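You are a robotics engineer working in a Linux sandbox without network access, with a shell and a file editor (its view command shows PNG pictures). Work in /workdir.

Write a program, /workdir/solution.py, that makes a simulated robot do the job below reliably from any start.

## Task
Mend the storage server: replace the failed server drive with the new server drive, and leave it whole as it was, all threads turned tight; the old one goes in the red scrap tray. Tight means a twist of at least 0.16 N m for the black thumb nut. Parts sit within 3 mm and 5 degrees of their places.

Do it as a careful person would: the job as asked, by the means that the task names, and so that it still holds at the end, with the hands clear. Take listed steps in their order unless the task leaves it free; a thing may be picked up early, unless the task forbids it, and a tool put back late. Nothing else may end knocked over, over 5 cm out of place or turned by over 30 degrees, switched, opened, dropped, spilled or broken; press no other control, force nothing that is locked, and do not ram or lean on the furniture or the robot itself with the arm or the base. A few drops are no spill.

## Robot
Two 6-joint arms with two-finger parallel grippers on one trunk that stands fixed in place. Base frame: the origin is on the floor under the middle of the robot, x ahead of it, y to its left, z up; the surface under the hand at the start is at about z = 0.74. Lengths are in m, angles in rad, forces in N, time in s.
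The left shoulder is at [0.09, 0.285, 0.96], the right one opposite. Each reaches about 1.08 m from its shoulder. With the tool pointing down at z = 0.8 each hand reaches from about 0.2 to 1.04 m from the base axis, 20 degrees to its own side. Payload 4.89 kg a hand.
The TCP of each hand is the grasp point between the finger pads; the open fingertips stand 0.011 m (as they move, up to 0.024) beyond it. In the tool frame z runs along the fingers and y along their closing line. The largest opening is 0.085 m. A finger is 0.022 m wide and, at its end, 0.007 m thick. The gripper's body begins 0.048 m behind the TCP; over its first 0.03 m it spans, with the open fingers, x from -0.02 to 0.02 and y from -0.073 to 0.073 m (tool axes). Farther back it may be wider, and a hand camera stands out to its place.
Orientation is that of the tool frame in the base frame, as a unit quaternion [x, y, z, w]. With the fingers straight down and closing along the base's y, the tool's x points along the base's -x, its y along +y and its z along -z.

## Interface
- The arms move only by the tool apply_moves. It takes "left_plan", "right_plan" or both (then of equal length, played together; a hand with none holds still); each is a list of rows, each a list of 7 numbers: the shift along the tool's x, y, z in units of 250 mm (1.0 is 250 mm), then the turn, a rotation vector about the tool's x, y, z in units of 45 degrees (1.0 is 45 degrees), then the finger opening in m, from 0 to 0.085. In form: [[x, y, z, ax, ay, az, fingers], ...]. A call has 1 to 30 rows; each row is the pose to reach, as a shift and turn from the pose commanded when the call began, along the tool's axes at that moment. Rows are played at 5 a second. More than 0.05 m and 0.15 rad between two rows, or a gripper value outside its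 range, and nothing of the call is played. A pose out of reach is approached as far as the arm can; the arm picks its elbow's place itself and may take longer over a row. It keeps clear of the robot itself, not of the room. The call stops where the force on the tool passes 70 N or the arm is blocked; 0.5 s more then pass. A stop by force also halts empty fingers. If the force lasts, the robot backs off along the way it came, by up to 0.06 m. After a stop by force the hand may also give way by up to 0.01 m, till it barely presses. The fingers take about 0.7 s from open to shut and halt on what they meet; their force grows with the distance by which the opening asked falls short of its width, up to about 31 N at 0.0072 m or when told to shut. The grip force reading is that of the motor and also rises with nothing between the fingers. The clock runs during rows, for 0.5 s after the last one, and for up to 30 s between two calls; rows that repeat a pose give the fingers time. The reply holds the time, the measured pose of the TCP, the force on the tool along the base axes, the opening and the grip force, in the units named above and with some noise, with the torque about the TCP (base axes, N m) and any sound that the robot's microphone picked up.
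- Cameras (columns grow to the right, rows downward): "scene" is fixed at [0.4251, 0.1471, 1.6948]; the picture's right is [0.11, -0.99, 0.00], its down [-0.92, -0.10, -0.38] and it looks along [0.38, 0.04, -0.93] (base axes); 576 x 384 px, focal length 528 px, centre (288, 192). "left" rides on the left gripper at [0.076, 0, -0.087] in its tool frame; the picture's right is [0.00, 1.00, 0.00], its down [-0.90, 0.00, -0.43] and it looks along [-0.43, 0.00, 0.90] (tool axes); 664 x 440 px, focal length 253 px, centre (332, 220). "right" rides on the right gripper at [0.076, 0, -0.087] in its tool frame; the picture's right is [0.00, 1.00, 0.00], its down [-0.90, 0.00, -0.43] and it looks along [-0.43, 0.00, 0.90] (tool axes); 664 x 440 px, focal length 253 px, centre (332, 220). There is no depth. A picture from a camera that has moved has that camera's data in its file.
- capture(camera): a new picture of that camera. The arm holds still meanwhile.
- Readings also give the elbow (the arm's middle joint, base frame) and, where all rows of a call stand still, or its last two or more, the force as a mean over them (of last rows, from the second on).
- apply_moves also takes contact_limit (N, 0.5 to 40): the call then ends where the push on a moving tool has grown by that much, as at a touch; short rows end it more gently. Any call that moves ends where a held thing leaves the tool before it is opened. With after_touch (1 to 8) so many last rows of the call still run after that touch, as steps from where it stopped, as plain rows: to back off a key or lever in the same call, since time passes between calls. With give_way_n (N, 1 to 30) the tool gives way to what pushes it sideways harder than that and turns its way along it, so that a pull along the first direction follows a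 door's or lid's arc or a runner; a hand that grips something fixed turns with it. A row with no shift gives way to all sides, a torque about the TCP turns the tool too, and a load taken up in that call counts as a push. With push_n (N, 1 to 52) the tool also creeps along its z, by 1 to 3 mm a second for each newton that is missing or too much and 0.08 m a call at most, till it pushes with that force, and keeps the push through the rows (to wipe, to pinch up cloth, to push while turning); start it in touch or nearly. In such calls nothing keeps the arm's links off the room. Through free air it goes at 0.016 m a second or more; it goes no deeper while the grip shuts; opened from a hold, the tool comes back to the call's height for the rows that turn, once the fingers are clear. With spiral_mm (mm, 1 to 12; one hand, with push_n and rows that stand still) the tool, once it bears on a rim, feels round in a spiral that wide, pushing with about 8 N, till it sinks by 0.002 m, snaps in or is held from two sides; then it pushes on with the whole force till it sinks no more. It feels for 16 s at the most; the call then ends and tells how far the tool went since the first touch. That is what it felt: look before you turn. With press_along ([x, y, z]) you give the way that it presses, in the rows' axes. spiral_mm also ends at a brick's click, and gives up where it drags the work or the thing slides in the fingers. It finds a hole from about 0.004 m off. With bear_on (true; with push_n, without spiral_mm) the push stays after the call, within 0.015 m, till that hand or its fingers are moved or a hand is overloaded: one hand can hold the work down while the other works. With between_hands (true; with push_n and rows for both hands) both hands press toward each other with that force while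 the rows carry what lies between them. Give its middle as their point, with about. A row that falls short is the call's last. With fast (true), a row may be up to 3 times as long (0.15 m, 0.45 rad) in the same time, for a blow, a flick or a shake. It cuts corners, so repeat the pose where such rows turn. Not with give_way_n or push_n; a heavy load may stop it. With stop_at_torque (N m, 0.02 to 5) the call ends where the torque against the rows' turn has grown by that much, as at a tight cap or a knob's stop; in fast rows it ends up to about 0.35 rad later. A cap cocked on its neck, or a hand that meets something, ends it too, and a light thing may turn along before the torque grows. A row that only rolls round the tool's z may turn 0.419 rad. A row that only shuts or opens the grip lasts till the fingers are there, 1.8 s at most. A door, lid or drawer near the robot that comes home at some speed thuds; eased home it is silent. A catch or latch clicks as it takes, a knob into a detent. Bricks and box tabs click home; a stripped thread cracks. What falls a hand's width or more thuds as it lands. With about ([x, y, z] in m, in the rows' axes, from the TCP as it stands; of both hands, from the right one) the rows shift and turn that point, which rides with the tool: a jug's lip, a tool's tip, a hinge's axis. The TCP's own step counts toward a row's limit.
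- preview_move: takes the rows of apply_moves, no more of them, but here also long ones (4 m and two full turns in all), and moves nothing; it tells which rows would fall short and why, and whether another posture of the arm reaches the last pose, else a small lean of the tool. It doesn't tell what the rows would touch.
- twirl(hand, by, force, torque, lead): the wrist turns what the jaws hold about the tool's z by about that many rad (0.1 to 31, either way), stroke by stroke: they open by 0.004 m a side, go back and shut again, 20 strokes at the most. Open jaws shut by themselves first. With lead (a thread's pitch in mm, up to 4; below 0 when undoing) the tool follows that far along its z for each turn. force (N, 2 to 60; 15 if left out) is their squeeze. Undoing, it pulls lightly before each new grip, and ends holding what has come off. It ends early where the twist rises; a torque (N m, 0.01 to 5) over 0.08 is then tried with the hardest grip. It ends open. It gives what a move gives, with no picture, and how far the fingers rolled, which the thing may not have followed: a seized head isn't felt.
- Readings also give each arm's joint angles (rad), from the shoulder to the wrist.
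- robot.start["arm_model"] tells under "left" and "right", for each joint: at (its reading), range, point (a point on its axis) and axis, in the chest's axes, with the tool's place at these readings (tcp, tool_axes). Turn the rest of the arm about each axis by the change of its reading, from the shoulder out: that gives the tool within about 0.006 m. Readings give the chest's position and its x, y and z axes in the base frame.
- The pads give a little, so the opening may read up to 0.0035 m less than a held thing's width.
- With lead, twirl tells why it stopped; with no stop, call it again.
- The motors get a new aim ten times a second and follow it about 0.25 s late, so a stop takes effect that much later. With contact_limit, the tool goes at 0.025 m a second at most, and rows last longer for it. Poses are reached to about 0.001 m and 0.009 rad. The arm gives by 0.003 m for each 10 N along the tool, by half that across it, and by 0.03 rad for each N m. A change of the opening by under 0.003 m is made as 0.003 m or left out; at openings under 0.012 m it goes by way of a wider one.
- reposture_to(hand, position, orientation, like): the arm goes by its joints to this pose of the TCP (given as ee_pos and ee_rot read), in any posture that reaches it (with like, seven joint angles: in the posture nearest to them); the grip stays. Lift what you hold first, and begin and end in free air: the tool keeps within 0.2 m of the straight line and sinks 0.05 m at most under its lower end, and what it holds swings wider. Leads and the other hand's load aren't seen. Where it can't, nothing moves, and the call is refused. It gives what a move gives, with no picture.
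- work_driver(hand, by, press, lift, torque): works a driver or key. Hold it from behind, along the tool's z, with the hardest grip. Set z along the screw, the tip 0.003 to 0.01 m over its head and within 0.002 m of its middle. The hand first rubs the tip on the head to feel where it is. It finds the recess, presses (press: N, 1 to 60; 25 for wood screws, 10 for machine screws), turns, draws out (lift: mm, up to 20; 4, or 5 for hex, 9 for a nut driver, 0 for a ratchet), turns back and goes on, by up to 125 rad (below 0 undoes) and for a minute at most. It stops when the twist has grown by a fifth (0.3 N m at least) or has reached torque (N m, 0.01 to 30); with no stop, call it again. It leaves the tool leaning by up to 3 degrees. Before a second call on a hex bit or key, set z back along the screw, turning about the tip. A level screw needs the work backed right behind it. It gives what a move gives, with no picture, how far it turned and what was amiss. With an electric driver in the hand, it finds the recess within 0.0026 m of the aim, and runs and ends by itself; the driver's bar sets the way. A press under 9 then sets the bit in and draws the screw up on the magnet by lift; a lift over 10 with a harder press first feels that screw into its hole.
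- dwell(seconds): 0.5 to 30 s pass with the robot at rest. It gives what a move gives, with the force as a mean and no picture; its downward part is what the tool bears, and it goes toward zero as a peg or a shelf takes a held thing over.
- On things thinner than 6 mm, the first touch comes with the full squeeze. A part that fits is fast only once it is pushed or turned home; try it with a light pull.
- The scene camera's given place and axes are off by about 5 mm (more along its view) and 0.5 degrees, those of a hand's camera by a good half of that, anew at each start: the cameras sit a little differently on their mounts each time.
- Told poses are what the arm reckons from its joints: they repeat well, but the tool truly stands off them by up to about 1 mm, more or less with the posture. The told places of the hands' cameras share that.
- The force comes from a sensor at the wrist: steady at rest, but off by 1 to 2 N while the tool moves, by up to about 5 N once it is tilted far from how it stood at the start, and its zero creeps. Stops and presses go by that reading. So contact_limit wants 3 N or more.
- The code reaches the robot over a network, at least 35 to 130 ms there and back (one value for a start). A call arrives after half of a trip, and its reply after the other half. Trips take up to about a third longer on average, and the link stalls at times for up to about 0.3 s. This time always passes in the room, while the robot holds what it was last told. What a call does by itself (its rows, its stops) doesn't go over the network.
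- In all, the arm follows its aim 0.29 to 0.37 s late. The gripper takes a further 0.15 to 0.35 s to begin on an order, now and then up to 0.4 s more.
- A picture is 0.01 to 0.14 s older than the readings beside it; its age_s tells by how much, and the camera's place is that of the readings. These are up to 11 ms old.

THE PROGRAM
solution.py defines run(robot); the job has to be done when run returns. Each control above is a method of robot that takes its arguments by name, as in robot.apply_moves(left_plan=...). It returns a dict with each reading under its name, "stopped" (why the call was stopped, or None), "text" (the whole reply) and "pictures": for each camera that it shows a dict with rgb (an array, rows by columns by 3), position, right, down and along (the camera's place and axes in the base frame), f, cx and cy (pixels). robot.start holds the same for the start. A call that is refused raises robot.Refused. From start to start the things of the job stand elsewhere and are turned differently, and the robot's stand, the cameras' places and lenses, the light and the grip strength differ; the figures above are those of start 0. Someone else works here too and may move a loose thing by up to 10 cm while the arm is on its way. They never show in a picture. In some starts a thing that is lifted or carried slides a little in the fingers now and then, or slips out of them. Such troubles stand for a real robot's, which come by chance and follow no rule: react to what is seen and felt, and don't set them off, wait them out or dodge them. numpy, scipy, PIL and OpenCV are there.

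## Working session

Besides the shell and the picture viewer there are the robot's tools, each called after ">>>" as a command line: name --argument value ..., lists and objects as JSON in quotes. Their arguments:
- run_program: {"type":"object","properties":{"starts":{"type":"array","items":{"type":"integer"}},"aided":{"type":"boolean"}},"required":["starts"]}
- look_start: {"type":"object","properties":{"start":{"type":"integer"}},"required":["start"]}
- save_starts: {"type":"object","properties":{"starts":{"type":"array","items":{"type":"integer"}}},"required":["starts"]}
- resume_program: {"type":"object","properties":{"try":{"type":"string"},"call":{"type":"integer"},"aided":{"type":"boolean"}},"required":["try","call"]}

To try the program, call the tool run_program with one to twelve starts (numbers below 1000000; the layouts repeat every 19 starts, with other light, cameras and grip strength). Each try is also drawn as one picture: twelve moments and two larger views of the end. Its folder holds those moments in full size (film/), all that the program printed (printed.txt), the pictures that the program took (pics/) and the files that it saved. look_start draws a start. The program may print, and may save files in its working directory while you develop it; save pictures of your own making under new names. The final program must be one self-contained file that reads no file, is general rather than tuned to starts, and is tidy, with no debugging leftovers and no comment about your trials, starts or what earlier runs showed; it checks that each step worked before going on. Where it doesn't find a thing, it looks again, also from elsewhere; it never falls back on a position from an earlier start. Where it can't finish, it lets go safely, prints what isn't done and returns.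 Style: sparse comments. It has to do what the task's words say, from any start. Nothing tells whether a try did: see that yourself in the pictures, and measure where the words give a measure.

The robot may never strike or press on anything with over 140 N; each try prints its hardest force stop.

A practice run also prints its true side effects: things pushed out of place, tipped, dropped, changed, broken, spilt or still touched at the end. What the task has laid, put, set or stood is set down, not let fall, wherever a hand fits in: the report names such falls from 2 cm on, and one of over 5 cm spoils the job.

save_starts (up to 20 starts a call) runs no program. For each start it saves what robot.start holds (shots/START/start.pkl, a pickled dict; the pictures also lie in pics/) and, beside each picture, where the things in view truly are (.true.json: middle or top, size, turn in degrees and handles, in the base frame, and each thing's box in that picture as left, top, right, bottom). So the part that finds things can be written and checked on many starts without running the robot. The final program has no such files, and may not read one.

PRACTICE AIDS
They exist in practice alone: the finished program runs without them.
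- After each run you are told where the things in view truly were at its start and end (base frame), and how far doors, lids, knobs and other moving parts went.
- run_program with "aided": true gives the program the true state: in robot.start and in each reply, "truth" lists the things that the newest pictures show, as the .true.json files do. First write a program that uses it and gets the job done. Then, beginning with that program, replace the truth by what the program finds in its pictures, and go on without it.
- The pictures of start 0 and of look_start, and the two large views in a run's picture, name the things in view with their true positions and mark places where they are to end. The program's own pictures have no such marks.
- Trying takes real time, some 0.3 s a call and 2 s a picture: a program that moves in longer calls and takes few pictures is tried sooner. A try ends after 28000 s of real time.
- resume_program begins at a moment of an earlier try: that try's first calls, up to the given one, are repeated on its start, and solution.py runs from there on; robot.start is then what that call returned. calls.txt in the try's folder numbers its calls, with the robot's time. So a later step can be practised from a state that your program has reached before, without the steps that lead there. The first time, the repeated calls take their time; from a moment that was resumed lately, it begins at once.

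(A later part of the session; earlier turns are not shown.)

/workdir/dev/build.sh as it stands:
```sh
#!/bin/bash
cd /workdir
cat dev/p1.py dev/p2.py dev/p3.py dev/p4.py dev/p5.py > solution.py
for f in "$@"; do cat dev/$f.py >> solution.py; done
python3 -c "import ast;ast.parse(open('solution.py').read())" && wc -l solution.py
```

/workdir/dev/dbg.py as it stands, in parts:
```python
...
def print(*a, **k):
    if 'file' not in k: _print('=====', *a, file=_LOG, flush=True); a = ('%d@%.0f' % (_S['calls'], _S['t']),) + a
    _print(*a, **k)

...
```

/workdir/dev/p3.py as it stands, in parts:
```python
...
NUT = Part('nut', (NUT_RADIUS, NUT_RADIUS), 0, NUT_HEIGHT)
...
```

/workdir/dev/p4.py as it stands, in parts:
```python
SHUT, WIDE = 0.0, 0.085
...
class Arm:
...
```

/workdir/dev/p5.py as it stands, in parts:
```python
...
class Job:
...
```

```bash
cd /workdir; cat dev/old/x_nut.py; echo -----; cat dev/old/x_wall.py; echo -----; cat dev/dbg.py; cat dev/L
```

```text
def run(robot):
    rng = np.random.default_rng(int(robot.start['pictures']['scene']['rgb'].sum()))
    job = Job(robot)
    for s in job.steps()[:5]:
        if not job.attempt(*s): return
    stud = STUDS[0]
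    for k in range(6):
        job.back_off()
        arm = job.pick_nut(stud)
        here = arm.aim[:3, 3].copy(); top = place(job.server, (0, stud, 0))
        mode = 'abc'[k % 3]
        lean = rng.choice([0, 0.5, -0.7]); yaw = rng.uniform(-1, 1)
        if mode == 'a':
            arm.rise(); arm.move(tool(here + UP * 0.16, yaw, lean)); arm.move(tool(here + UP * rng.uniform(0.05, 0.14), yaw, lean))
        else:
            p = top + (here - top) * (rng.uniform(0, 0.15) if mode == 'b' else rng.uniform(0.2, 0.8))
            arm.travel(tool((p[0], p[1], SAFE), yaw, lean))
        job.stray = arm.pose @ arm.held
        print('drop', mode, _f(job.stray), lean)
        arm.jaws(AJAR)
        ok = job.attempt('recover', partial(job.recover_nut, stud), 2)
        print('recovered', ok)
        if not ok: break
    job.attempt('drawing back', job.withdraw)
-----

_S['from'] = 6
def _nut_off(self, stud):
    self.nuts = {STUDS[0]: frame((0.697, 0.135, self.bench))}
    self.stray = frame((0.74, -0.04, self.bench))
    for a in self.arms: a.read(a.robot.start); a.opening = a.width
    Job.nut_off = _nut_off0
    self.recover_nut(stud)
_nut_off0 = Job.nut_off
Job.nut_off = _nut_off
_steps = Job.steps
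def _steps2(self):
    s = _steps(self)[:6]
    s[5] = (s[5][0], lambda: self.nut_off(STUDS[1]))
    return s
Job.steps = _steps2
_bp = Job.best_pinch
def _bp2(self, c, o, b):
    arm, pose = _bp(self, c, o, b)
    _p('     PINCH', arm.hand, _f(pose), 'ln %.0f roll %.0f room %.1f ease %.3f' % (np.degrees(lean_of(pose)), np.degrees(roll_of(pose)), 1000 * clearance(pose, o, b), arm.ease([pose])))
    return arm, pose
Job.best_pinch = _bp2
-----


# ---------------------------------------------------------------- development logging
import pickle as _pk, sys as _sys
np.set_printoptions(precision=1, suppress=True, linewidth=200)
_S = dict(t=0, truth={}, n=0, calls=-2, step=0, seen={})
_LOG = open('log.txt', 'w')
def _p(*a):
    print('%4d %4.0f' % (_S['calls'], _S['t']), *a, file=_LOG, flush=True)
def _f(T):
    if T is None: return 'None'
    return '(%.1f %.1f %.1f | %.1f)' % (*(T[:3, 3] * 1000), np.degrees(yaw_of(T)))
_read = Arm.read
def _read2(self, reply):
    _S['t'] = reply.get('time', 0); _S['calls'] += 1
    try:
        return _read(self, reply)
    finally:
        extra = [l[:150] for l in reply.get('text', '').split('\n') if not l.startswith(('left', 'right', 'chest', 'time')) and l.strip()]
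        extra = [l for l in extra if not l.startswith(('stops so far', 'strokes'))]
        extra = ['touch' if 'as much as was asked' in l else l for l in extra]
        tr = [t for t in reply.get('truth', []) if 'centre' in t and any(k in t['name'] for k in ('hood', 'drive', 'black')) and 'holder' not in t['name']]
        if tr and self.squeeze > 5:
            t = min(tr, key=lambda t: np.linalg.norm(t['centre'] - place(self.pose, (0, 0, 0.03))))
            extra.insert(0, 'HELD %s %s tilt %s' % (t['name'][-5:], np.round(place(np.linalg.inv(self.pose), t['centre']) * 1000), t.get('tilt')))
        fr = _sys._getframe(1); names = []
        while fr and len(names) < 3:
            if fr.f_code.co_name not in ('play', '<lambda>') and not fr.f_code.co_name.startswith('_'): names.append(fr.f_code.co_name)
            fr = fr.f_back
        _p(self.hand[0], '<'.join(names), _f(self.pose), 'ln %.0f' % np.degrees(lean_of(self.pose)), 'F', np.array(reply[self.hand + '_contact_force']), 'w %.1f g %.0f' % (self.width * 1000, self.squeeze), *(extra if _S['calls'] > 0 else []))
Arm.read = _read2
class _Eye:
    def __init__(self, robot): self.robot = robot
    def capture(self, camera):
        self.r = self.robot.capture(camera=camera); return self.r
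_look0 = Arm.look
def _look(self, **k):
    robot = self.robot; self.robot = eye = _Eye(robot)
    try: view = _look0(self, **k)
    finally: self.robot = robot
    r = eye.r; _S['calls'] += 1; _S['n'] += 1
    pic = r['pictures'][self.hand]
    _S['truth'] = r.get('truth', [])
    ok, jpg = cv2.imencode('.png', pic['rgb'])
    _pk.dump(dict(pic={**pic, 'rgb': jpg}, hand=self.hand, pose=self.pose, w=self.width, mount=self.mount.copy(), truth=_S['truth'], call=_S['calls']), open('v%03d.pkl' % _S['n'], 'wb'))
    now = {}
    for t in _S['truth']:
        if 'centre' in t and any(k in t['name'] for k in ('server', 'black', 'scrap')) and 'leaf' not in t['name'] and not (t['name'] == 'server drive' and abs(t['centre'][2] - 0.8) < 0.0005):
            now['%s%s' % (t['name'].replace('server ', '').replace('black thumb ', '').replace('storage ', '').replace('red scrap ', '').replace(' ', '_'), '(%.0f %.0f %.0f|%.0f%s)' % (*(1000 * np.array(t['centre'])), t['yaw'] + 90, ' tilt %d' % t['tilt'] if t.get('tilt') else ''))] = 1
    _p('   LOOK v%03d' % _S['n'], ' '.join(k for k in now if k not in _S.setdefault('seen', {})))
    _S['seen'].update(now)
    return view
Arm.look = _look
def _wrap(name):
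    fn = globals()[name]
    def w(*a, **k):
        r = fn(*a, **k)
        if name.startswith('held') and r is not None:
            d = np.linalg.inv(a[1]) @ r
            _p('     ', name, 'shift', d[:3, 3] * 1000, 'rot', np.degrees(Rotation.from_matrix(d[:3, :3]).as_rotvec()))
        else:
            if name == 'see_hood' and r is not None and len(a) > 2:
                d = untwist(np.linalg.inv(a[1]) @ r); _p('      hood shift', d[:3] * 1000, np.degrees(d[3:]))
            _p('     ', name, [_f(T) for T in r] if isinstance(r, list) else _f(r), (a[2] * 1000) if name == 'calibrate' else '')
        return r
    globals()[name] = w
for _n in ('see_hood', 'see_case', 'see_spare', 'see_tray', 'see_nut', 'see_server', 'held_nut', 'held_drive', 'calibrate'):
    _wrap(_n)
_red = redness
def redness(*a):
    r = _red(*a); _p('      redness %.2f' % r); return r
_np = nut_posture
def nut_posture(views, point):
    r = _np(views, point)
    _p('      posture', point * 1000, '%.2f' % r[0], _f(r[1]), '' if r[1] is None else 'tilt %.0f' % np.degrees(tilt_of(r[1])))
    return r
_print = print
def print(*a, **k):
    if 'file' not in k: _print('=====', *a, file=_LOG, flush=True); a = ('%d@%.0f' % (_S['calls'], _S['t']),) + a
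    _print(*a, **k)

_attempt = Job.attempt
def _attempt2(self, name, step, *more):
    _S['step'] += 1
    if _S['step'] < _S.get('from', 0): return True
    if _S['step'] == _S.get('from'):
        st = _pk.loads(__import__('zlib').decompress(__import__('base64').b64decode(_S['state'])))
        for a, d in zip(self.arms, st.pop('arms')): a.__dict__.update(d)
        fl = st.pop('floor'); self.__dict__.update(st)
        if fl: self.floor = Floor([], fl[0]); self.floor.bare = fl[1]
    st = dict(self.__dict__, arms=[{k: v for k, v in a.__dict__.items() if k not in ('robot', 'load')} for a in self.arms], floor=self.floor and (self.floor.origin, self.floor.bare))
    _pk.dump((_S['calls'], st), open('state%d.pkl' % _S['step'], 'wb'))
    _print('===== step', _S['step'], name, file=_LOG, flush=True)
    def logged():
        try: step()
        except Exception as e:
            if not isinstance(e, Trouble): __import__('traceback').print_exc()
            raise
    return _attempt(self, name, logged, *more)
Job.attempt = _attempt2

_ld = loose_drive
def loose_drive(*a):
    s, T = _ld(*a)
    _p('      loose_drive %.0f' % s, 'None' if T is None else 'middle %s tilt %.0f z-axis %s y-axis %s' % (place(T, DRIVE_MIDDLE) * 1000, np.degrees(tilt_of(T)), T[:3, 2], T[:3, 1]))
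    return s, T
_ro = Job.roomiest
def _ro2(self, c, b, arms):
    arm, pose, w = _ro(self, c, b, arms)
    _p('     ROOMIEST', arm.hand, _f(pose), 'ln %.0f roll %.0f w %.0f room %.1f ease %.3f' % (np.degrees(lean_of(pose)), np.degrees(roll_of(pose)), 1000 * w, 1000 * clearance(pose, opening_for(w), b), arm.ease([pose])))
    return arm, pose, w
Job.roomiest = _ro2
#!/bin/bash
awk -v a=$2 -v b=$3 '($1+0>=a && $1+0<=b)' /workdir/runs/$1/log.txt | sed 's/ ln -\?0 / /; s/<attempt[a-z<]*//; s/  */ /g' | cut -c1-${4:-170}
```

```bash
cd /workdir; cp dev/x.py dev/old/x_drive.py; cat > dev/x.py <<'EOF'

_drops = {}
_play = Arm.play
def _stack():
    fr, names = _sys._getframe(1), []
    while fr: names.append(fr.f_code.co_name); fr = fr.f_back
    return names
class _Over(BaseException): pass
def _play2(self, poses, **o):
    part = self.load
    if _S['t'] > 1700: raise _Over
    if 'rng' not in _S: _S['rng'] = np.random.default_rng(2 + int(self.robot.start['pictures']['scene']['rgb'].sum()))
    rng, st = _S['rng'], _stack()
    if part is not NUT or 'recover_nut' in st or 'is_caught' in st or _drops.get(_S['step']) or _S['step'] not in (5, 6, 8):
        _S['left'] = rng.integers(2, 18)
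        return _play(self, poses, **o)
    if _S['left'] >= len(poses) or 'push_n' in o:
        _S['left'] -= len(poses)
        return _play(self, poses, **o)
    _play(self, poses[:max(_S['left'], 1)], **o)
    _drops[_S['step']] = 1
    print('DROP', part.name, _f(self.pose @ self.held))
    self.opening, self.load = min(self.width + 0.008, WIDE), None
    _play(self, [self.aim] * 4)
    self.opening, self.load = SHUT, part
    return _play(self, [self.aim] * 4)
Arm.play = _play2
_steps = Job.steps
Job.steps = lambda self: _steps(self)[:6] + _steps(self)[-2:]
_run = run
def run(robot):
    try: _run(robot)
    except _Over: print('TIME CAP')
EOF
dev/build.sh dbg x
```

```text
1951 solution.py
```

>>> run_program --starts '[57,58,59,60,61,62,63,64,65,81]' --aided true

```text
start 57: the program ran to its end; ended at 1444 s after 330 calls; force stops 0; side effects: none; picture: runs/037_start57/film.png
truly, at the start (base frame, m): storage server middle [0.828, 0.116, 0.804], turned -95.0 degrees; server hood middle [0.828, 0.116, 0.844], turned -95.0 degrees; server drive middle [0.632, 0.178, 0.794], turned -101.0 degrees; black thumb nut middle [0.834, 0.186, 0.867], turned -95.0 degrees; black thumb nut middle [0.822, 0.047, 0.867], turned -95.0 degrees; red scrap tray top [0.79, -0.073, 0.744], turned -90.0 degrees; charger box middle [0.608, -0.364, 0.757], turned -2.0 degrees; memory box middle [0.718, -0.379, 0.75], turned -87.0 degrees; tall thumb nut middle [0.708, 0.383, 0.763], turned 90.0 degrees; socket frame middle [0.594, 0.407, 0.751], turned -90.0 degrees; red scrap tray middle [0.79, -0.073, 0.754], turned -90.0 degrees; drive holder middle [0.632, 0.178, 0.757], turned -101.0 degrees; return label middle [0.843, -0.404, 0.815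], turned -90.0 degrees; blue heat sink middle [0.662, 0.413, 0.752], turned -82.0 degrees; tall thumb nut middle [0.753, 0.383, 0.763], turned 90.0 degrees; mouse box middle [0.608, -0.459, 0.758], turned 3.0 degrees
truly, at the end (base frame, m): storage server middle [0.828, 0.116, 0.804], turned -95.0 degrees; server hood middle [0.828, 0.116, 0.844], turned -95.0 degrees; server drive middle [0.632, 0.178, 0.794], turned -101.0 degrees; black thumb nut middle [0.834, 0.186, 0.867], turned -124.0 degrees; black thumb nut middle [0.822, 0.047, 0.867], turned -61.0 degrees; red scrap tray top [0.79, -0.073, 0.744], turned -90.0 degrees; mouse box middle [0.608, -0.459, 0.758], turned 3.0 degrees; socket frame middle [0.594, 0.407, 0.751], turned -90.0 degrees; charger box middle [0.608, -0.364, 0.757], turned -2.0 degrees; gold heat sink middle [0.654, 0.487, 0.756], turned -94.0 degrees; blue heat sink middle [0.662, 0.413, 0.752], turned -82.0 degrees; brown carton left bottom flap middle [0.591, -0.639, 0.748], turned to 0.0 degrees (shut 90.0, open 0.0); tall thumb nut middle [0.708, 0.383, 0.763], turned 90.0 degrees; brown carton front bottom flap middle [0.587, -0.674, 0.742], turned to 0.0 degrees (shut 90.0, open 0.0); cooler tray middle [0.71, 0.443, 0.748], turned -90.0 degrees; fan box middle [0.723, -0.484, 0.753], turned -95.0 degrees
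truly, parts that move: brown carton left bottom flap turns from 90 (shut) to 0 (open) degrees: 0 at the start, 0 to 0 on the way, 0 at the end; brown carton front bottom flap turns from 90 (shut) to 0 (open) degrees: 0 at the start, 0 to 0 on the way, 0 at the end; brown carton left wall turns from 90 (shut) to 0 (open) degrees: 2 at the start, 2 to 2 on the way, 2 at the end
48@257 DROP nut (823.5 192.3 902.2 | -14.7)
50@261 taking off nut 1: the nut slipped out of the fingers
119@604 DROP nut (806.9 49.4 902.4 | -7.1)
121@608 taking off nut 2: the nut slipped out of the fingers
156@704 tightening nut 1: the nut is not where it was put
245@1060 DROP nut (547.3 95.3 794.5 | -0.0)
247@1064 tightening nut 2: the nut slipped out of the fingers
330@1444 The server is mended.

start 58: the program ran to its end; ended at 1268 s after 334 calls; force stops 0; side effects: none; picture: runs/037_start58/film.png
truly, at the start (base frame, m): storage server middle [0.816, 0.063, 0.804], turned -70.0 degrees; server hood middle [0.816, 0.063, 0.844], turned -70.0 degrees; server drive middle [0.829, 0.221, 0.794], turned -87.0 degrees; black thumb nut middle [0.791, 0.128, 0.867], turned -70.0 degrees; black thumb nut middle [0.84, -0.003, 0.867], turned -70.0 degrees; red scrap tray top [0.84, -0.123, 0.744], turned -90.0 degrees; socket frame middle [0.644, 0.357, 0.751], turned -90.0 degrees; processor middle [0.642, 0.439, 0.755], turned 0.0 degrees; charger box middle [0.658, -0.414, 0.757], turned -2.0 degrees; blue heat sink middle [0.712, 0.363, 0.752], turned -82.0 degrees; tall thumb nut middle [0.758, 0.333, 0.763], turned 90.0 degrees
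truly, at the end (base frame, m): storage server middle [0.816, 0.063, 0.804], turned -70.0 degrees; server hood middle [0.816, 0.063, 0.844], turned -70.0 degrees; server drive middle [0.829, 0.221, 0.794], turned -87.0 degrees; black thumb nut middle [0.723, 0.195, 0.749], turned -1.0 degrees; black thumb nut middle [0.615, -0.053, 0.749], turned 12.0 degrees; red scrap tray top [0.84, -0.123, 0.744], turned -90.0 degrees; processor middle [0.642, 0.439, 0.755], turned 0.0 degrees; mouse box middle [0.658, -0.509, 0.758], turned 3.0 degrees; charger box middle [0.658, -0.414, 0.757], turned -2.0 degrees; socket frame middle [0.644, 0.357, 0.751], turned -90.0 degrees; gold heat sink middle [0.704, 0.437, 0.756], turned -94.0 degrees; blue heat sink middle [0.712, 0.363, 0.752], turned -82.0 degrees
47@257 DROP nut (791.5 128.8 901.5 | -0.0)
49@261 taking off nut 1: the nut slipped out of the fingers
97@543 DROP nut (834.5 -7.1 901.6 | -7.1)
99@548 taking off nut 2: the nut slipped out of the fingers
198@845 taking off nut 2: the nut is not to be seen
243@980 taking off nut 2: the nut is not to be seen
288@1116 taking off nut 2: the nut is not to be seen
333@1251 taking off nut 2: the nut is not to be seen
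334@1268 Not done: taking off nut 2, tightening nut 1, tightening nut 2

start 59: the program ran to its end; ended at 1174 s after 311 calls; force stops 0; side effects: ss nut1 on the floor; picture: runs/037_start59/film.png
truly, at the start (base frame, m): storage server middle [0.678, 0.11, 0.804], turned -113.0 degrees; server hood middle [0.678, 0.11, 0.844], turned -113.0 degrees; server drive middle [0.718, 0.297, 0.794], turned -90.0 degrees; black thumb nut middle [0.705, 0.175, 0.867], turned -113.0 degrees; black thumb nut middle [0.65, 0.046, 0.867], turned -113.0 degrees; red scrap tray top [0.79, -0.073, 0.744], turned -90.0 degrees; socket frame middle [0.594, 0.407, 0.751], turned -90.0 degrees; processor middle [0.592, 0.489, 0.755], turned 0.0 degrees; red scrap tray middle [0.79, -0.073, 0.754], turned -90.0 degrees; blue heat sink middle [0.662, 0.413, 0.752], turned -82.0 degrees; tall thumb nut middle [0.708, 0.383, 0.763], turned 90.0 degrees; gold heat sink middle [0.654, 0.487, 0.756], turned -94.0 degrees; charger box middle [0.608, -0.364, 0.757], turned -2.0 degrees; tall thumb nut middle [0.753, 0.383, 0.763], turned 90.0 degrees; cooler tray middle [0.71, 0.443, 0.748], turned -90.0 degrees; drive holder middle [0.718, 0.297, 0.757], turned -90.0 degrees
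truly, at the end (base frame, m): storage server middle [0.678, 0.11, 0.804], turned -113.0 degrees; server hood middle [0.678, 0.11, 0.844], turned -113.0 degrees; server drive middle [0.718, 0.297, 0.794], turned -90.0 degrees; black thumb nut middle [0.547, 0.163, 0.749], turned -137.0 degrees; red scrap tray top [0.79, -0.073, 0.744], turned -90.0 degrees; processor middle [0.592, 0.489, 0.755], turned 0.0 degrees; mouse box middle [0.608, -0.459, 0.758], turned 3.0 degrees; socket frame middle [0.594, 0.407, 0.751], turned -90.0 degrees; charger box middle [0.608, -0.364, 0.757], turned -2.0 degrees; gold heat sink middle [0.654, 0.487, 0.756], turned -94.0 degrees; blue heat sink middle [0.662, 0.413, 0.752], turned -82.0 degrees; brown carton left bottom flap middle [0.591, -0.639, 0.748], turned to 0.0 degrees (shut 90.0, open 0.0); tall thumb nut middle [0.708, 0.383, 0.763], turned 90.0 degrees; brown carton front bottom flap middle [0.587, -0.674, 0.742], turned to 0.0 degrees (shut 90.0, open 0.0); cooler tray middle [0.71, 0.443, 0.748], turned -90.0 degrees; cooler fan middle [0.72, 0.479, 0.751], turned -95.0 degrees
truly, parts that move: brown carton left bottom flap turns from 90 (shut) to 0 (open) degrees: 0 at the start, 0 to 0 on the way, 0 at the end; brown carton front bottom flap turns from 90 (shut) to 0 (open) degrees: 0 at the start, 0 to 0 on the way, 0 at the end; brown carton left wall turns from 90 (shut) to 0 (open) degrees: 2 at the start, 2 to 2 on the way, 2 at the end
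48@256 DROP nut (636.4 189.9 901.6 | -78.8)
50@260 taking off nut 1: the nut slipped out of the fingers
128@639 DROP nut (600.1 71.8 901.6 | -73.1)
130@642 taking off nut 2: the nut slipped out of the fingers
175@762 taking off nut 2: the nut is not to be seen
220@895 taking off nut 2: the nut is not to be seen
265@1028 taking off nut 2: the nut is not to be seen
310@1160 taking off nut 2: the nut is not to be seen
311@1174 Not done: taking off nut 2, tightening nut 1, tightening nut 2

start 60: the program ran to its end; ended at 1172 s after 293 calls; force stops 0; side effects: none; picture: runs/037_start60/film.png
truly, at the start (base frame, m): storage server middle [0.662, 0.008, 0.804], turned -82.0 degrees; server hood middle [0.662, 0.008, 0.844], turned -82.0 degrees; server drive middle [0.655, 0.162, 0.794], turned -93.0 degrees; black thumb nut middle [0.652, 0.078, 0.867], turned -82.0 degrees; black thumb nut middle [0.672, -0.061, 0.867], turned -82.0 degrees; red scrap tray top [0.69, -0.173, 0.744], turned -90.0 degrees; tall thumb nut middle [0.653, 0.283, 0.763], turned 90.0 degrees; tall thumb nut middle [0.608, 0.283, 0.763], turned 90.0 degrees; tall thumb nut middle [0.698, 0.283, 0.763], turned 90.0 degrees; tall thumb nut middle [0.743, 0.283, 0.763], turned 90.0 degrees; drive holder middle [0.655, 0.162, 0.757], turned -93.0 degrees; blue heat sink middle [0.562, 0.313, 0.752], turned -82.0 degrees; cooler tray middle [0.61, 0.343, 0.748], turned -90.0 degrees; cooler fan middle [0.62, 0.379, 0.751], turned -95.0 degrees; socket frame middle [0.494, 0.307, 0.751], turned -90.0 degrees; copper heat sink middle [0.716, 0.375, 0.76], turned -87.0 degrees
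truly, at the end (base frame, m): storage server middle [0.662, 0.008, 0.804], turned -82.0 degrees; server hood middle [0.662, 0.008, 0.844], turned -82.0 degrees; server drive middle [0.655, 0.162, 0.794], turned -93.0 degrees; black thumb nut middle [0.512, 0.141, 0.749], turned -122.0 degrees; black thumb nut middle [0.636, -0.098, 0.749], turned 158.0 degrees; red scrap tray top [0.69, -0.174, 0.744], turned -89.0 degrees; charger box middle [0.508, -0.464, 0.757], turned -2.0 degrees; processor middle [0.492, 0.389, 0.755], turned 0.0 degrees; mouse box middle [0.508, -0.559, 0.758], turned 3.0 degrees; gold heat sink middle [0.554, 0.387, 0.756], turned -94.0 degrees; socket frame middle [0.494, 0.307, 0.751], turned -90.0 degrees; memory box middle [0.618, -0.479, 0.75], turned -87.0 degrees; blue heat sink middle [0.562, 0.313, 0.752], turned -82.0 degrees; cooler fan middle [0.62, 0.379, 0.751], turned -95.0 degrees; fan box middle [0.623, -0.584, 0.753], turned -95.0 degrees; cooler tray middle [0.61, 0.343, 0.748], turned -90.0 degrees
49@265 DROP nut (628.1 94.0 902.3 | -28.4)
51@269 taking off nut 1: the nut slipped out of the fingers
110@592 DROP nut (667.3 -63.6 901.8 | -7.1)
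112@596 taking off nut 2: the nut slipped out of the fingers
157@725 taking off nut 2: the nut is not to be seen
202@870 taking off nut 2: the nut is not to be seen
247@1013 taking off nut 2: the nut is not to be seen
292@1156 taking off nut 2: the nut is not to be seen
293@1172 Not done: taking off nut 2, tightening nut 1, tightening nut 2

start 61: the program ran to its end; ended at 1191 s after 319 calls; force stops 0; side effects: none; picture: runs/037_start61/film.png
truly, at the start (base frame, m): storage server middle [0.569, 0.062, 0.804], turned -123.0 degrees; server hood middle [0.568, 0.062, 0.844], turned -123.0 degrees; server drive middle [0.548, 0.225, 0.794], turned -93.0 degrees; black thumb nut middle [0.606, 0.121, 0.867], turned -123.0 degrees; black thumb nut middle [0.531, 0.003, 0.867], turned -123.0 degrees; red scrap tray top [0.69, -0.123, 0.744], turned -90.0 degrees; tall thumb nut middle [0.608, 0.333, 0.763], turned 90.0 degrees; socket frame middle [0.494, 0.357, 0.751], turned -90.0 degrees; blue heat sink middle [0.562, 0.363, 0.752], turned -82.0 degrees; tall thumb nut middle [0.653, 0.333, 0.763], turned 90.0 degrees; processor middle [0.492, 0.439, 0.755], turned 0.0 degrees; gold heat sink middle [0.554, 0.437, 0.756], turned -94.0 degrees; red scrap tray middle [0.69, -0.123, 0.754], turned -90.0 degrees; drive holder middle [0.548, 0.225, 0.757], turned -93.0 degrees; cooler tray middle [0.61, 0.393, 0.748], turned -90.0 degrees; cooler fan middle [0.62, 0.429, 0.751], turned -95.0 degrees
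truly, at the end (base frame, m): storage server middle [0.568, 0.062, 0.804], turned -123.0 degrees; server hood middle [0.568, 0.062, 0.844], turned -123.0 degrees; server drive middle [0.548, 0.225, 0.794], turned -93.0 degrees; black thumb nut middle [0.458, 0.143, 0.749], turned 16.0 degrees; black thumb nut middle [0.487, -0.028, 0.749], turned -69.0 degrees; red scrap tray top [0.69, -0.123, 0.744], turned -90.0 degrees; mouse box middle [0.508, -0.509, 0.758], turned 3.0 degrees; processor middle [0.492, 0.439, 0.755], turned 0.0 degrees; charger box middle [0.508, -0.414, 0.757], turned -2.0 degrees; gold heat sink middle [0.554, 0.437, 0.756], turned -94.0 degrees; socket frame middle [0.494, 0.357, 0.751], turned -90.0 degrees; blue heat sink middle [0.562, 0.363, 0.752], turned -82.0 degrees; memory box middle [0.618, -0.429, 0.75], turned -87.0 degrees; cooler fan middle [0.62, 0.429, 0.751], turned -95.0 degrees; tall thumb nut middle [0.608, 0.333, 0.763], turned 90.0 degrees; fan box middle [0.623, -0.534, 0.753], turned -95.0 degrees
truly, parts that move: brown carton left bottom flap turns from 90 (shut) to 0 (open) degrees: 0 at the start, 0 to 0 on the way, 0 at the end; brown carton left wall turns from 90 (shut) to 0 (open) degrees: 2 at the start, 2 to 2 on the way, 2 at the end; brown carton front bottom flap turns from 90 (shut) to 0 (open) degrees: 0 at the start, 0 to 0 on the way, 0 at the end
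49@258 DROP nut (519.8 122.1 901.2 | -87.7)
51@261 taking off nut 1: the nut slipped out of the fingers
99@548 DROP nut (488.3 -26.0 901.4 | -51.5)
101@552 taking off nut 2: the nut slipped out of the fingers
156@705 taking off nut 2: the nut is not to be seen
210@860 taking off nut 2: the nut is not to be seen
264@1020 taking off nut 2: the nut is not to be seen
318@1176 taking off nut 2: the nut is not to be seen
319@1191 Not done: taking off nut 2, tightening nut 1, tightening nut 2

start 62: the program ran to its end; ended at 1707 s after 436 calls; force stops 0; side effects: ss nut1 on the floor; picture: runs/037_start62/film.png
truly, at the start (base frame, m): storage server middle [0.789, 0.004, 0.804], turned -73.0 degrees; server hood middle [0.789, 0.004, 0.844], turned -73.0 degrees; server drive middle [0.813, 0.17, 0.794], turned -92.0 degrees; black thumb nut middle [0.768, 0.071, 0.867], turned -73.0 degrees; black thumb nut middle [0.81, -0.063, 0.867], turned -73.0 degrees; red scrap tray top [0.84, -0.173, 0.744], turned -90.0 degrees; socket frame middle [0.644, 0.307, 0.751], turned -90.0 degrees; charger box middle [0.658, -0.464, 0.757], turned -2.0 degrees; processor middle [0.642, 0.389, 0.755], turned 0.0 degrees; red scrap tray middle [0.84, -0.173, 0.754], turned -90.0 degrees; blue heat sink middle [0.712, 0.313, 0.752], turned -82.0 degrees; tall thumb nut middle [0.758, 0.283, 0.763], turned 90.0 degrees; gold heat sink middle [0.704, 0.387, 0.756], turned -94.0 degrees; tall thumb nut middle [0.803, 0.283, 0.763], turned 90.0 degrees; cooler tray middle [0.76, 0.343, 0.748], turned -90.0 degrees; memory box middle [0.768, -0.479, 0.75], turned -87.0 degrees
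truly, at the end (base frame, m): storage server middle [0.789, 0.003, 0.804], turned -72.0 degrees; server hood middle [0.789, 0.003, 0.844], turned -72.0 degrees; server drive middle [0.813, 0.17, 0.794], turned -92.0 degrees; black thumb nut middle [0.767, 0.069, 0.867], turned 136.0 degrees; charger box middle [0.658, -0.464, 0.757], turned -2.0 degrees; mouse box middle [0.658, -0.559, 0.758], turned 3.0 degrees; socket frame middle [0.644, 0.307, 0.751], turned -90.0 degrees
53@268 DROP nut (743.2 93.6 902.1 | -58.1)
55@272 taking off nut 1: the nut slipped out of the fingers
71@315 taking off nut 1: the fingers missed the nut
108@428 taking off nut 1: the fingers missed the nut
165@752 DROP nut (749.1 -105.9 902.2 | -96.5)
167@756 taking off nut 2: the nut slipped out of the fingers
262@1187 DROP nut (599.1 -131.6 901.9 | 0.0)
264@1191 tightening nut 2: the nut slipped out of the fingers
309@1313 tightening nut 2: the nut is not to be seen
354@1450 tightening nut 2: the nut is not to be seen
399@1584 tightening nut 2: the nut is not to be seen
436@1707 TIME CAP

start 63: the program ran to its end; ended at 1595 s after 391 calls; force stops 0; side effects: ss nut1 on the floor; picture: runs/037_start63/film.png
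truly, at the start (base frame, m): storage server middle [0.846, 0.117, 0.804], turned -91.0 degrees; server hood middle [0.846, 0.117, 0.844], turned -91.0 degrees; server drive middle [0.674, 0.191, 0.794], turned -68.0 degrees; black thumb nut middle [0.847, 0.187, 0.867], turned -91.0 degrees; black thumb nut middle [0.844, 0.047, 0.867], turned -91.0 degrees; red scrap tray top [0.79, -0.073, 0.744], turned -90.0 degrees; socket frame middle [0.594, 0.407, 0.751], turned -90.0 degrees; processor middle [0.592, 0.489, 0.755], turned 0.0 degrees; blue heat sink middle [0.662, 0.413, 0.752], turned -82.0 degrees; tall thumb nut middle [0.708, 0.383, 0.763], turned 90.0 degrees; gold heat sink middle [0.654, 0.487, 0.756], turned -94.0 degrees; tall thumb nut middle [0.753, 0.383, 0.763], turned 90.0 degrees; cooler tray middle [0.71, 0.443, 0.748], turned -90.0 degrees; cooler fan middle [0.72, 0.479, 0.751], turned -95.0 degrees; tall thumb nut middle [0.798, 0.383, 0.763], turned 90.0 degrees; charger box middle [0.608, -0.364, 0.757], turned -2.0 degrees
truly, at the end (base frame, m): 
truly, parts that move: brown carton left bottom flap turns from 90 (shut) to 0 (open) degrees: 0 at the start, 0 to 0 on the way, 0 at the end; brown carton front bottom flap turns from 90 (shut) to 0 (open) degrees: 0 at the start, 0 to 0 on the way, 0 at the end; brown carton left wall turns from 90 (shut) to 0 (open) degrees: 2 at the start, 2 to 2 on the way, 2 at the end
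48@265 DROP nut (835.1 195.1 902.6 | -22.0)
50@269 taking off nut 1: the nut slipped out of the fingers
127@649 DROP nut (844.6 44.7 902.4 | 0.0)
129@653 taking off nut 2: the nut slipped out of the fingers
198@987 DROP nut (552.1 138.3 865.5 | 0.0)
200@991 tightening nut 2: the nut slipped out of the fingers
246@1119 tightening nut 2: the nut is not to be seen
291@1263 tightening nut 2: the nut is not to be seen
345@1433 tightening nut 2: the nut is not to be seen
390@1577 tightening nut 2: the nut is not to be seen
391@1594 Not done: tightening nut 2

start 64: the program ran to its end; ended at 1379 s after 282 calls; force stops 0; side effects: none; picture: runs/037_start64/film.png
truly, at the start (base frame, m): storage server middle [0.83, 0.108, 0.804], turned -100.0 degrees; server hood middle [0.83, 0.108, 0.844], turned -100.0 degrees; server drive middle [0.882, 0.276, 0.794], turned -70.0 degrees; black thumb nut middle [0.842, 0.177, 0.867], turned -100.0 degrees; black thumb nut middle [0.818, 0.04, 0.867], turned -100.0 degrees; red scrap tray top [0.84, -0.073, 0.744], turned -90.0 degrees; socket frame middle [0.644, 0.407, 0.751], turned -90.0 degrees; tall thumb nut middle [0.758, 0.383, 0.763], turned 90.0 degrees; blue heat sink middle [0.712, 0.413, 0.752], turned -82.0 degrees; processor middle [0.642, 0.489, 0.755], turned 0.0 degrees; gold heat sink middle [0.704, 0.487, 0.756], turned -94.0 degrees; tall thumb nut middle [0.803, 0.383, 0.763], turned 90.0 degrees; cooler tray middle [0.76, 0.443, 0.748], turned -90.0 degrees; cooler fan middle [0.77, 0.479, 0.751], turned -95.0 degrees; tall thumb nut middle [0.848, 0.383, 0.763], turned 90.0 degrees; tall thumb nut middle [0.893, 0.383, 0.763], turned 90.0 degrees
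truly, at the end (base frame, m): storage server middle [0.83, 0.108, 0.804], turned -100.0 degrees; server hood middle [0.83, 0.109, 0.844], turned -100.0 degrees; server drive middle [0.882, 0.276, 0.794], turned -70.0 degrees; black thumb nut middle [0.842, 0.177, 0.867], turned 89.0 degrees; black thumb nut middle [0.818, 0.04, 0.867], turned 18.0 degrees; red scrap tray top [0.84, -0.073, 0.744], turned -90.0 degrees; mouse box middle [0.658, -0.459, 0.758], turned 3.0 degrees; charger box middle [0.658, -0.364, 0.757], turned -2.0 degrees; brown carton left bottom flap middle [0.641, -0.639, 0.748], turned to 0.0 degrees (shut 90.0, open 0.0)
truly, parts that move: brown carton left bottom flap turns from 90 (shut) to 0 (open) degrees: 0 at the start, 0 to 0 on the way, 0 at the end
48@259 DROP nut (793.8 204.9 901.9 | -66.1)
50@263 taking off nut 1: the nut slipped out of the fingers
127@632 DROP nut (817.6 39.8 901.6 | -0.0)
129@636 taking off nut 2: the nut slipped out of the fingers
217@1043 DROP nut (729.2 -22.1 902.3 | 0.1)
219@1046 tightening nut 2: the nut slipped out of the fingers
282@1379 The server is mended.

start 65: the program ran to its end; ended at 1282 s after 250 calls; force stops 0; side effects: none; picture: runs/037_start65/film.png
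truly, at the start (base frame, m): storage server middle [0.829, -0.039, 0.804], turned -85.0 degrees; server hood middle [0.829, -0.039, 0.844], turned -85.0 degrees; server drive middle [0.851, 0.125, 0.794], turned -86.0 degrees; black thumb nut middle [0.823, 0.03, 0.867], turned -85.0 degrees; black thumb nut middle [0.834, -0.109, 0.867], turned -85.0 degrees; red scrap tray top [0.89, -0.223, 0.744], turned -90.0 degrees; charger box middle [0.708, -0.514, 0.757], turned -2.0 degrees; socket frame middle [0.694, 0.257, 0.751], turned -90.0 degrees; processor middle [0.692, 0.339, 0.755], turned 0.0 degrees; red scrap tray middle [0.89, -0.223, 0.754], turned -90.0 degrees; memory box middle [0.818, -0.529, 0.75], turned -87.0 degrees; blue heat sink middle [0.762, 0.263, 0.752], turned -82.0 degrees; gold heat sink middle [0.754, 0.337, 0.756], turned -94.0 degrees; mouse box middle [0.708, -0.609, 0.758], turned 3.0 degrees
truly, at the end (base frame, m): storage server middle [0.828, -0.04, 0.804], turned -85.0 degrees; server hood middle [0.828, -0.04, 0.844], turned -85.0 degrees; server drive middle [0.851, 0.125, 0.794], turned -86.0 degrees; black thumb nut middle [0.823, 0.03, 0.867], turned -69.0 degrees; black thumb nut middle [0.834, -0.109, 0.867], turned 52.0 degrees; red scrap tray top [0.89, -0.223, 0.744], turned -90.0 degrees; charger box middle [0.708, -0.514, 0.757], turned -2.0 degrees; processor middle [0.692, 0.339, 0.755], turned 0.0 degrees
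53@269 DROP nut (779.2 64.5 902.0 | -64.2)
55@273 taking off nut 1: the nut slipped out of the fingers
112@589 DROP nut (772.6 -148.2 902.5 | -88.2)
114@593 taking off nut 2: the nut slipped out of the fingers
187@947 DROP nut (714.8 -171.3 902.3 | -0.0)
189@951 tightening nut 2: the nut slipped out of the fingers
250@1282 The server is mended.

start 81: the program ran to its end; ended at 1503 s after 323 calls; force stops 0; side effects: none; picture: runs/037_start81/film.png
truly, at the start (base frame, m): storage server middle [0.789, 0.004, 0.804], turned -73.0 degrees; server hood middle [0.789, 0.004, 0.844], turned -73.0 degrees; server drive middle [0.813, 0.171, 0.794], turned -92.0 degrees; black thumb nut middle [0.768, 0.071, 0.867], turned -73.0 degrees; black thumb nut middle [0.81, -0.062, 0.867], turned -73.0 degrees; red scrap tray top [0.84, -0.173, 0.744], turned -90.0 degrees; socket frame middle [0.644, 0.307, 0.751], turned -90.0 degrees; tall thumb nut middle [0.758, 0.283, 0.763], turned 90.0 degrees; blue heat sink middle [0.712, 0.313, 0.752], turned -82.0 degrees; processor middle [0.642, 0.389, 0.755], turned 0.0 degrees; charger box middle [0.658, -0.464, 0.757], turned -2.0 degrees; gold heat sink middle [0.704, 0.387, 0.756], turned -94.0 degrees; tall thumb nut middle [0.803, 0.283, 0.763], turned 90.0 degrees; cooler tray middle [0.76, 0.343, 0.748], turned -90.0 degrees; cooler fan middle [0.77, 0.379, 0.751], turned -95.0 degrees; drive holder middle [0.813, 0.171, 0.757], turned -92.0 degrees
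truly, at the end (base frame, m): storage server middle [0.789, 0.004, 0.804], turned -73.0 degrees; server hood middle [0.789, 0.004, 0.844], turned -73.0 degrees; server drive middle [0.813, 0.171, 0.794], turned -92.0 degrees; black thumb nut middle [0.768, 0.071, 0.867], turned -31.0 degrees; black thumb nut middle [0.809, -0.063, 0.867], turned 170.0 degrees; red scrap tray top [0.842, -0.183, 0.744], turned -89.0 degrees; charger box middle [0.658, -0.464, 0.757], turned -2.0 degrees; processor middle [0.642, 0.389, 0.755], turned 0.0 degrees; mouse box middle [0.658, -0.559, 0.758], turned 3.0 degrees; socket frame middle [0.644, 0.307, 0.751], turned -90.0 degrees; gold heat sink middle [0.704, 0.387, 0.756], turned -94.0 degrees
53@268 DROP nut (760.2 76.5 903.0 | -14.1)
55@272 taking off nut 1: the nut slipped out of the fingers
134@652 DROP nut (770.3 -93.9 901.7 | -56.2)
136@656 taking off nut 2: the nut slipped out of the fingers
161@734 taking off nut 2: the nut slipped out of the fingers
258@1170 DROP nut (598.8 -184.0 795.0 | 0.0)
260@1174 tightening nut 2: the nut slipped out of the fingers
323@1503 The server is mended.
```

```bash
cd /workdir; dev/L 037_start58 97 200 200 | grep -v "move<rise\|move<travel" | head -120
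```

```text
 100 549 r jaws<release<back_off (834.5 -7.1 929.8 | 159.3) ln 1 F [ 0.2 -0.1 -0.2] w 14.8 g 0
 102 552 LOOK v025 nut(800 -28 867|-48 tilt 180)
 104 556 LOOK v026 
 106 558 LOOK v027 
 108 562 LOOK v028 
 108 562 posture [798.5 -24.9 857.6] 0.58 (800.0 -28.9 875.6 | -180.0) tilt 180
 108 562 posture [ 998.5 -110.9 739.6] 0.05 (994.6 -119.7 751.3 | 70.0) tilt 90
 108 562 posture [1034.5 -78.9 739.6] 0.04 (1017.1 -94.7 751.3 | 50.0) tilt 90
 108 562 posture [1014.5 11.1 739.6] 0.19 (1011.0 -3.2 751.3 | 100.0) tilt 90
 108 562 posture [1006.5 -56.9 739.6] 0.03 (1008.7 -42.5 743.6 | -40.0) tilt 41
 108 562 posture [818.5 -44.9 739.6] 0.44 (809.9 -59.4 743.6 | 100.0) tilt 41
 108 562 posture [1008.5 53.1 739.6] 0.25 (998.5 47.6 757.6 | -180.0) tilt 180
 108 562 posture [1026.5 -140.9 739.6] 0.12 (1025.0 -127.6 751.3 | -110.0) tilt 90
 108 562 posture [992.5 -98.9 739.6] 0.05 (995.1 -119.7 751.3 | 70.0) tilt 90
 108 562 posture [1030.5 31.1 739.6] 0.08 (1025.5 38.9 751.3 | -110.0) tilt 90
 108 562 posture [ 788.5 -178.9 739.6] 0.14 (769.1 -177.7 751.3 | 30.0) tilt 90
 108 562 posture [998.5 -42.9 739.6] 0.04 (1010.5 -30.1 751.3 | -100.0) tilt 90
 108 562 posture [1008.5 -134.9 739.6] 0.11 (1022.5 -126.6 751.3 | -110.0) tilt 90
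 108 562 posture [1024.5 -12.9 739.6] 0.05 (1033.3 -21.4 751.3 | 120.0) tilt 90
 108 562 posture [ 902.5 -176.9 739.6] 0.04 (896.7 -179.3 751.3 | 40.0) tilt 90
 108 562 posture [1016.5 -80.9 739.6] 0.05 (1027.0 -79.1 751.3 | -110.0) tilt 90
 108 562 posture [982.5 -96.9 739.6] 0.00 None 
 108 562 posture [1016.5 -46.9 739.6] 0.05 (1015.5 -30.6 751.3 | -100.0) tilt 90
 108 562 posture [1006.5 183.1 739.6] 0.18 (994.2 188.2 743.6 | 40.0) tilt 41
 108 562 posture [ 784.5 -156.9 739.6] 0.08 (800.0 -146.7 751.3 | -150.0) tilt 90
 108 562 posture [864.5 171.1 739.6] 0.00 None 
 108 562 posture [ 826.5 -180.9 739.6] 0.00 None 
 111 579 LOOK v029 
 113 583 LOOK v030 
 115 585 LOOK v031 
 117 589 LOOK v032 
 117 589 posture [872. 43.1 857.6] 0.06 (869.5 46.8 861.6 | 30.0) tilt 41
 117 589 posture [800. -30.9 857.6] 0.65 (800.0 -28.9 875.6 | -180.0) tilt 180
 117 589 posture [806. 25.1 857.6] 0.06 (812.1 45.9 869.3 | -70.0) tilt 90
 117 589 posture [1000. -104.9 739.6] 0.08 (1005.6 -117.2 751.3 | 70.0) tilt 90
 117 589 posture [818. -44.9 739.6] 0.44 (814.9 -45.1 743.6 | -130.0) tilt 41
 117 589 posture [980. -78.9 739.6] 0.00 None 
 117 589 posture [ 938. -148.9 739.6] 0.34 (929.9 -147.3 743.6 | -20.0) tilt 41
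 117 589 posture [ 812. -194.9 739.6] 0.00 None 
 117 589 posture [986. -24.9 739.6] 0.03 (993.8 -44.9 751.3 | 120.0) tilt 90
 117 589 posture [912. -84.9 739.6] 0.01 (926.0 -70.1 751.3 | -110.0) tilt 90
 117 589 posture [ 790. -178.9 739.6] 0.11 (790.0 -177.7 751.3 | -150.0) tilt 90
 117 589 posture [996. -94.9 739.6] 0.04 (1004.0 -116.2 751.3 | 80.0) tilt 90
 117 589 posture [806. -50.9 739.6] 0.43 (817.4 -45.1 743.6 | -130.0) tilt 41
 117 589 posture [920. -42.9 739.6] 0.19 (930.5 -63.7 751.3 | 110.0) tilt 90
 117 589 posture [1000. -42.9 739.6] 0.00 None 
 117 589 posture [ 904. -174.9 739.6] 0.04 (915.5 -179.2 751.3 | -150.0) tilt 90
 117 589 posture [982. -96.9 739.6] 0.00 None 
 117 589 posture [990. -38.9 739.6] 0.00 None 
 117 589 posture [ 782. -180.9 739.6] 0.10 (789.0 -177.7 751.3 | -150.0) tilt 90
 117 589 posture [ 810. -140.9 739.6] 0.10 (819.9 -128.6 751.3 | -130.0) tilt 90
 117 589 posture [990. -58.9 739.6] 0.00 None 
 117 589 posture [ 846. -180.9 739.6] 0.00 None 
 117 589 posture [756. -60.9 739.6] 0.00 None 
 117 589 ROOMIEST left (793.6 -28.9 885.8 | -0.0) ln 32 roll 0 w 21 room 34.1 ease 0.156
 120 614 l move<lower<pinch (777.9 -28.8 910.7 | 0.1) ln 31 F [ 0.3 -0.1 0.7] w 40.0 g 0
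 121 618 l move<pinch<recover_nut (793.4 -29.2 885.3 | 0.1) ln 31 F [-0.2 0.1 0.5] w 40.0 g 0
 122 620 l jaws<grasp<pinch (794.1 -29.2 885.5 | 0.0) ln 32 F [0.3 0. 0.4] w 23.2 g 34 HELD b nut [ 5. 0. 19.] tilt 180
 125 631 l move<lower<set_down (624.2 -39.0 844.6 | 57.3) ln -46 F [ 0.3 0.5 -0.6] w 23.2 g 34 HELD b nut [ 3. 1. 19.] tilt 102
 126 635 l move<lower<set_down (624.2 -39.2 782.0 | 57.3) ln -46 F [ 0. 0.3 -0.3] w 23.2 g 34 HELD b nut [ 4. 0. 19.] tilt 102
 127 638 l move<touch<set_down (624.5 -39.4 765.1 | 57.2) ln -46 F [0. 0.2 0.3] w 23.2 g 34 HELD b nut [ 4. 1. 19.] tilt 102 touch
 128 640 l jaws<set_down<put_nut (624.5 -39.4 765.1 | 57.2) ln -46 F [0.3 0. 0.2] w 40.3 g 0
 129 642 l move<put_nut<recover_nut (624.0 -39.5 805.5 | 57.2) ln -46 F [-0.3 0.6 -1. ] w 40.3 g 0
 133 653 LOOK v033 nut(617 -51 752|57 tilt 90)
 135 656 LOOK v034 
 137 659 LOOK v035 
 139 662 LOOK v036 
 139 662 posture [793.4 -9.5 857.6] 0.00 None 
 139 662 posture [617.4 -55.5 739.6] 0.78 (621.7 -43.5 751.3 | -120.0) tilt 90
 139 662 posture [733.4 76.5 739.6] 0.00 None 
 139 662 posture [ 477.4 -131.5 739.6] 0.14 (481.8 -139.3 751.3 | 130.0) tilt 90
 139 662 posture [ 797.4 -193.5 739.6] 0.15 (788.5 -189.1 743.6 | -50.0) tilt 41
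 139 662 posture [769.4 -25.5 739.6] 0.00 None 
 139 662 posture [ 765.4 -189.5 739.6] 0.31 (761.7 -173.4 743.6 | -120.0) tilt 41
 139 662 posture [743.4 40.5 739.6] 0.00 None 
 139 662 posture [425.4 0.5 739.6] 0.00 None 
 139 662 posture [425.4 -77.5 739.6] 0.00 None 
 139 662 posture [ 505.4 -105.5 739.6] 0.10 (496.5 -109.7 751.3 | -30.0) tilt 90
 139 662 posture [ 517.4 -159.5 739.6] 0.28 (512.4 -138.0 751.3 | -90.0) tilt 90
 139 662 posture [ 545.4 -169.5 739.6] 0.17 (540.4 -159.5 757.6 | -180.0) tilt 180
 139 662 posture [543.4 -75.5 739.6] 0.08 (536.0 -92.6 743.6 | 110.0) tilt 41
 139 662 posture [ 545.4 -119.5 739.6] 0.16 (532.1 -136.8 751.3 | 40.0) tilt 90
 139 662 posture [543.4 26.5 739.6] 0.18 (534.7 17.6 743.6 | 100.0) tilt 41
 139 662 posture [803.4 -49.5 739.6] 0.51 (810.2 -44.1 743.6 | -140.0) tilt 41
 139 662 posture [753.4 -87.5 739.6] 0.00 None 
 139 662 posture [ 541.4 -149.5 739.6] 0.23 (538.9 -157.8 751.3 | 80.0) tilt 90
 139 662 posture [795.4 -49.5 739.6] 0.48 (811.2 -43.6 743.6 | -140.0) tilt 41
 139 662 posture [479.4 50.5 739.6] 0.10 (471.1 52.4 751.3 | -40.0) tilt 90
 139 662 posture [515.4 58.5 739.6] 0.08 (502.1 62.1 751.3 | 20.0) tilt 90
 139 662 ROOMIEST left (612.7 -59.0 769.1 | 60.0) ln 32 roll 0 w 21 room 113.5 ease 0.162
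 142 687 l move<lower<pinch (605.7 -72.9 842.4 | 60.1) ln 32 F [ 0.7 -0.2 -0.2] w 40.3 g 0
 143 690 l move<lower<pinch (604.6 -72.4 795.2 | 60.1) ln 32 F [ 0.7 -0.3 -0.1] w 40.3 g 0
 144 695 l move<pinch<recover_nut (613.2 -59.3 768.8 | 60.1) ln 32 F [ 1. -0.3 0.3] w 40.3 g 0
 145 697 l jaws<grasp<pinch (613.3 -59.3 768.8 | 60.1) ln 32 F [ 0.8 -0.2 0.3] w 23.2 g 34 HELD b nut [ 1. 1. 19.] tilt 90
 148 708 l move<lower<set_down (622.4 -43.0 841.9 | 57.4) ln -46 F [-0.2 0.9 -0.2] w 23.2 g 33 HELD b nut [ 1. -0. 19.] tilt 12
 149 712 l move<lower<set_down (622.2 -42.3 782.2 | 57.4) ln -46 F [-0.1 0.9 -0.6] w 23.2 g 34 HELD b nut [ 1. 0. 20.] tilt 13
 150 715 l move<touch<set_down (622.1 -42.6 765.0 | 57.0) ln -46 F [ 0.2 1. -0.1] w 23.2 g 34 HELD b nut [ 1. -0. 20.] tilt 12 touch
 151 717 l jaws<set_down<put_nut (622.1 -42.6 765.0 | 57.0) ln -46 F [ 0. 0.8 -0.2] w 40.3 g 0
 152 719 l move<put_nut<recover_nut (621.9 -42.5 805.3 | 57.0) ln -46 F [-0.1 0.6 -1.6] w 40.3 g 0
 156 730 LOOK v037 nut(615 -53 749|102)
 158 733 LOOK v038 
 160 736 LOOK v039 
 162 739 LOOK v040 
 162 739 posture [795.4 -9.5 857.6] 0.00 None 
 162 739 posture [615.4 -63.5 739.6] 0.43 (615.4 -55.0 739.6 | -0.0) tilt 0
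 162 739 posture [735.4 76.5 739.6] 0.04 (755.4 80.8 751.3 | 150.0) tilt 90
 162 739 posture [ 477.4 -131.5 739.6] 0.14 (484.2 -137.3 751.3 | 140.0) tilt 90
 162 739 posture [769.4 -25.5 739.6] 0.00 None 
 162 739 posture [ 797.4 -193.5 739.6] 0.14 (788.0 -188.6 743.6 | -50.0) tilt 41
 162 739 posture [ 765.4 -189.5 739.6] 0.31 (753.1 -184.3 743.6 | 40.0) tilt 41
 162 739 posture [611.4 -53.5 739.6] 0.44 (615.4 -54.5 739.6 | -0.0) tilt 0
 162 739 posture [425.4 0.5 739.6] 0.00 None 
 162 739 posture [425.4 -75.5 739.6] 0.00 None 
 162 739 posture [ 505.4 -105.5 739.6] 0.10 (496.5 -109.7 751.3 | -30.0) tilt 90
 162 739 posture [741.4 42.5 739.6] 0.00 None 
 162 739 posture [ 519.4 -159.5 739.6] 0.20 (510.9 -138.1 751.3 | -80.0) tilt 90
 162 739 posture [ 545.4 -169.5 739.6] 0.17 (539.9 -159.5 757.6 | -180.0) tilt 180
 162 739 posture [543.4 -75.5 739.6] 0.08 (536.0 -92.6 743.6 | 110.0) tilt 41
 162 739 posture [ 545.4 -119.5 739.6] 0.16 (532.1 -136.8 751.3 | 40.0) tilt 90
 162 739 posture [543.4 26.5 739.6] 0.17 (534.7 17.6 743.6 | 100.0) tilt 41
```

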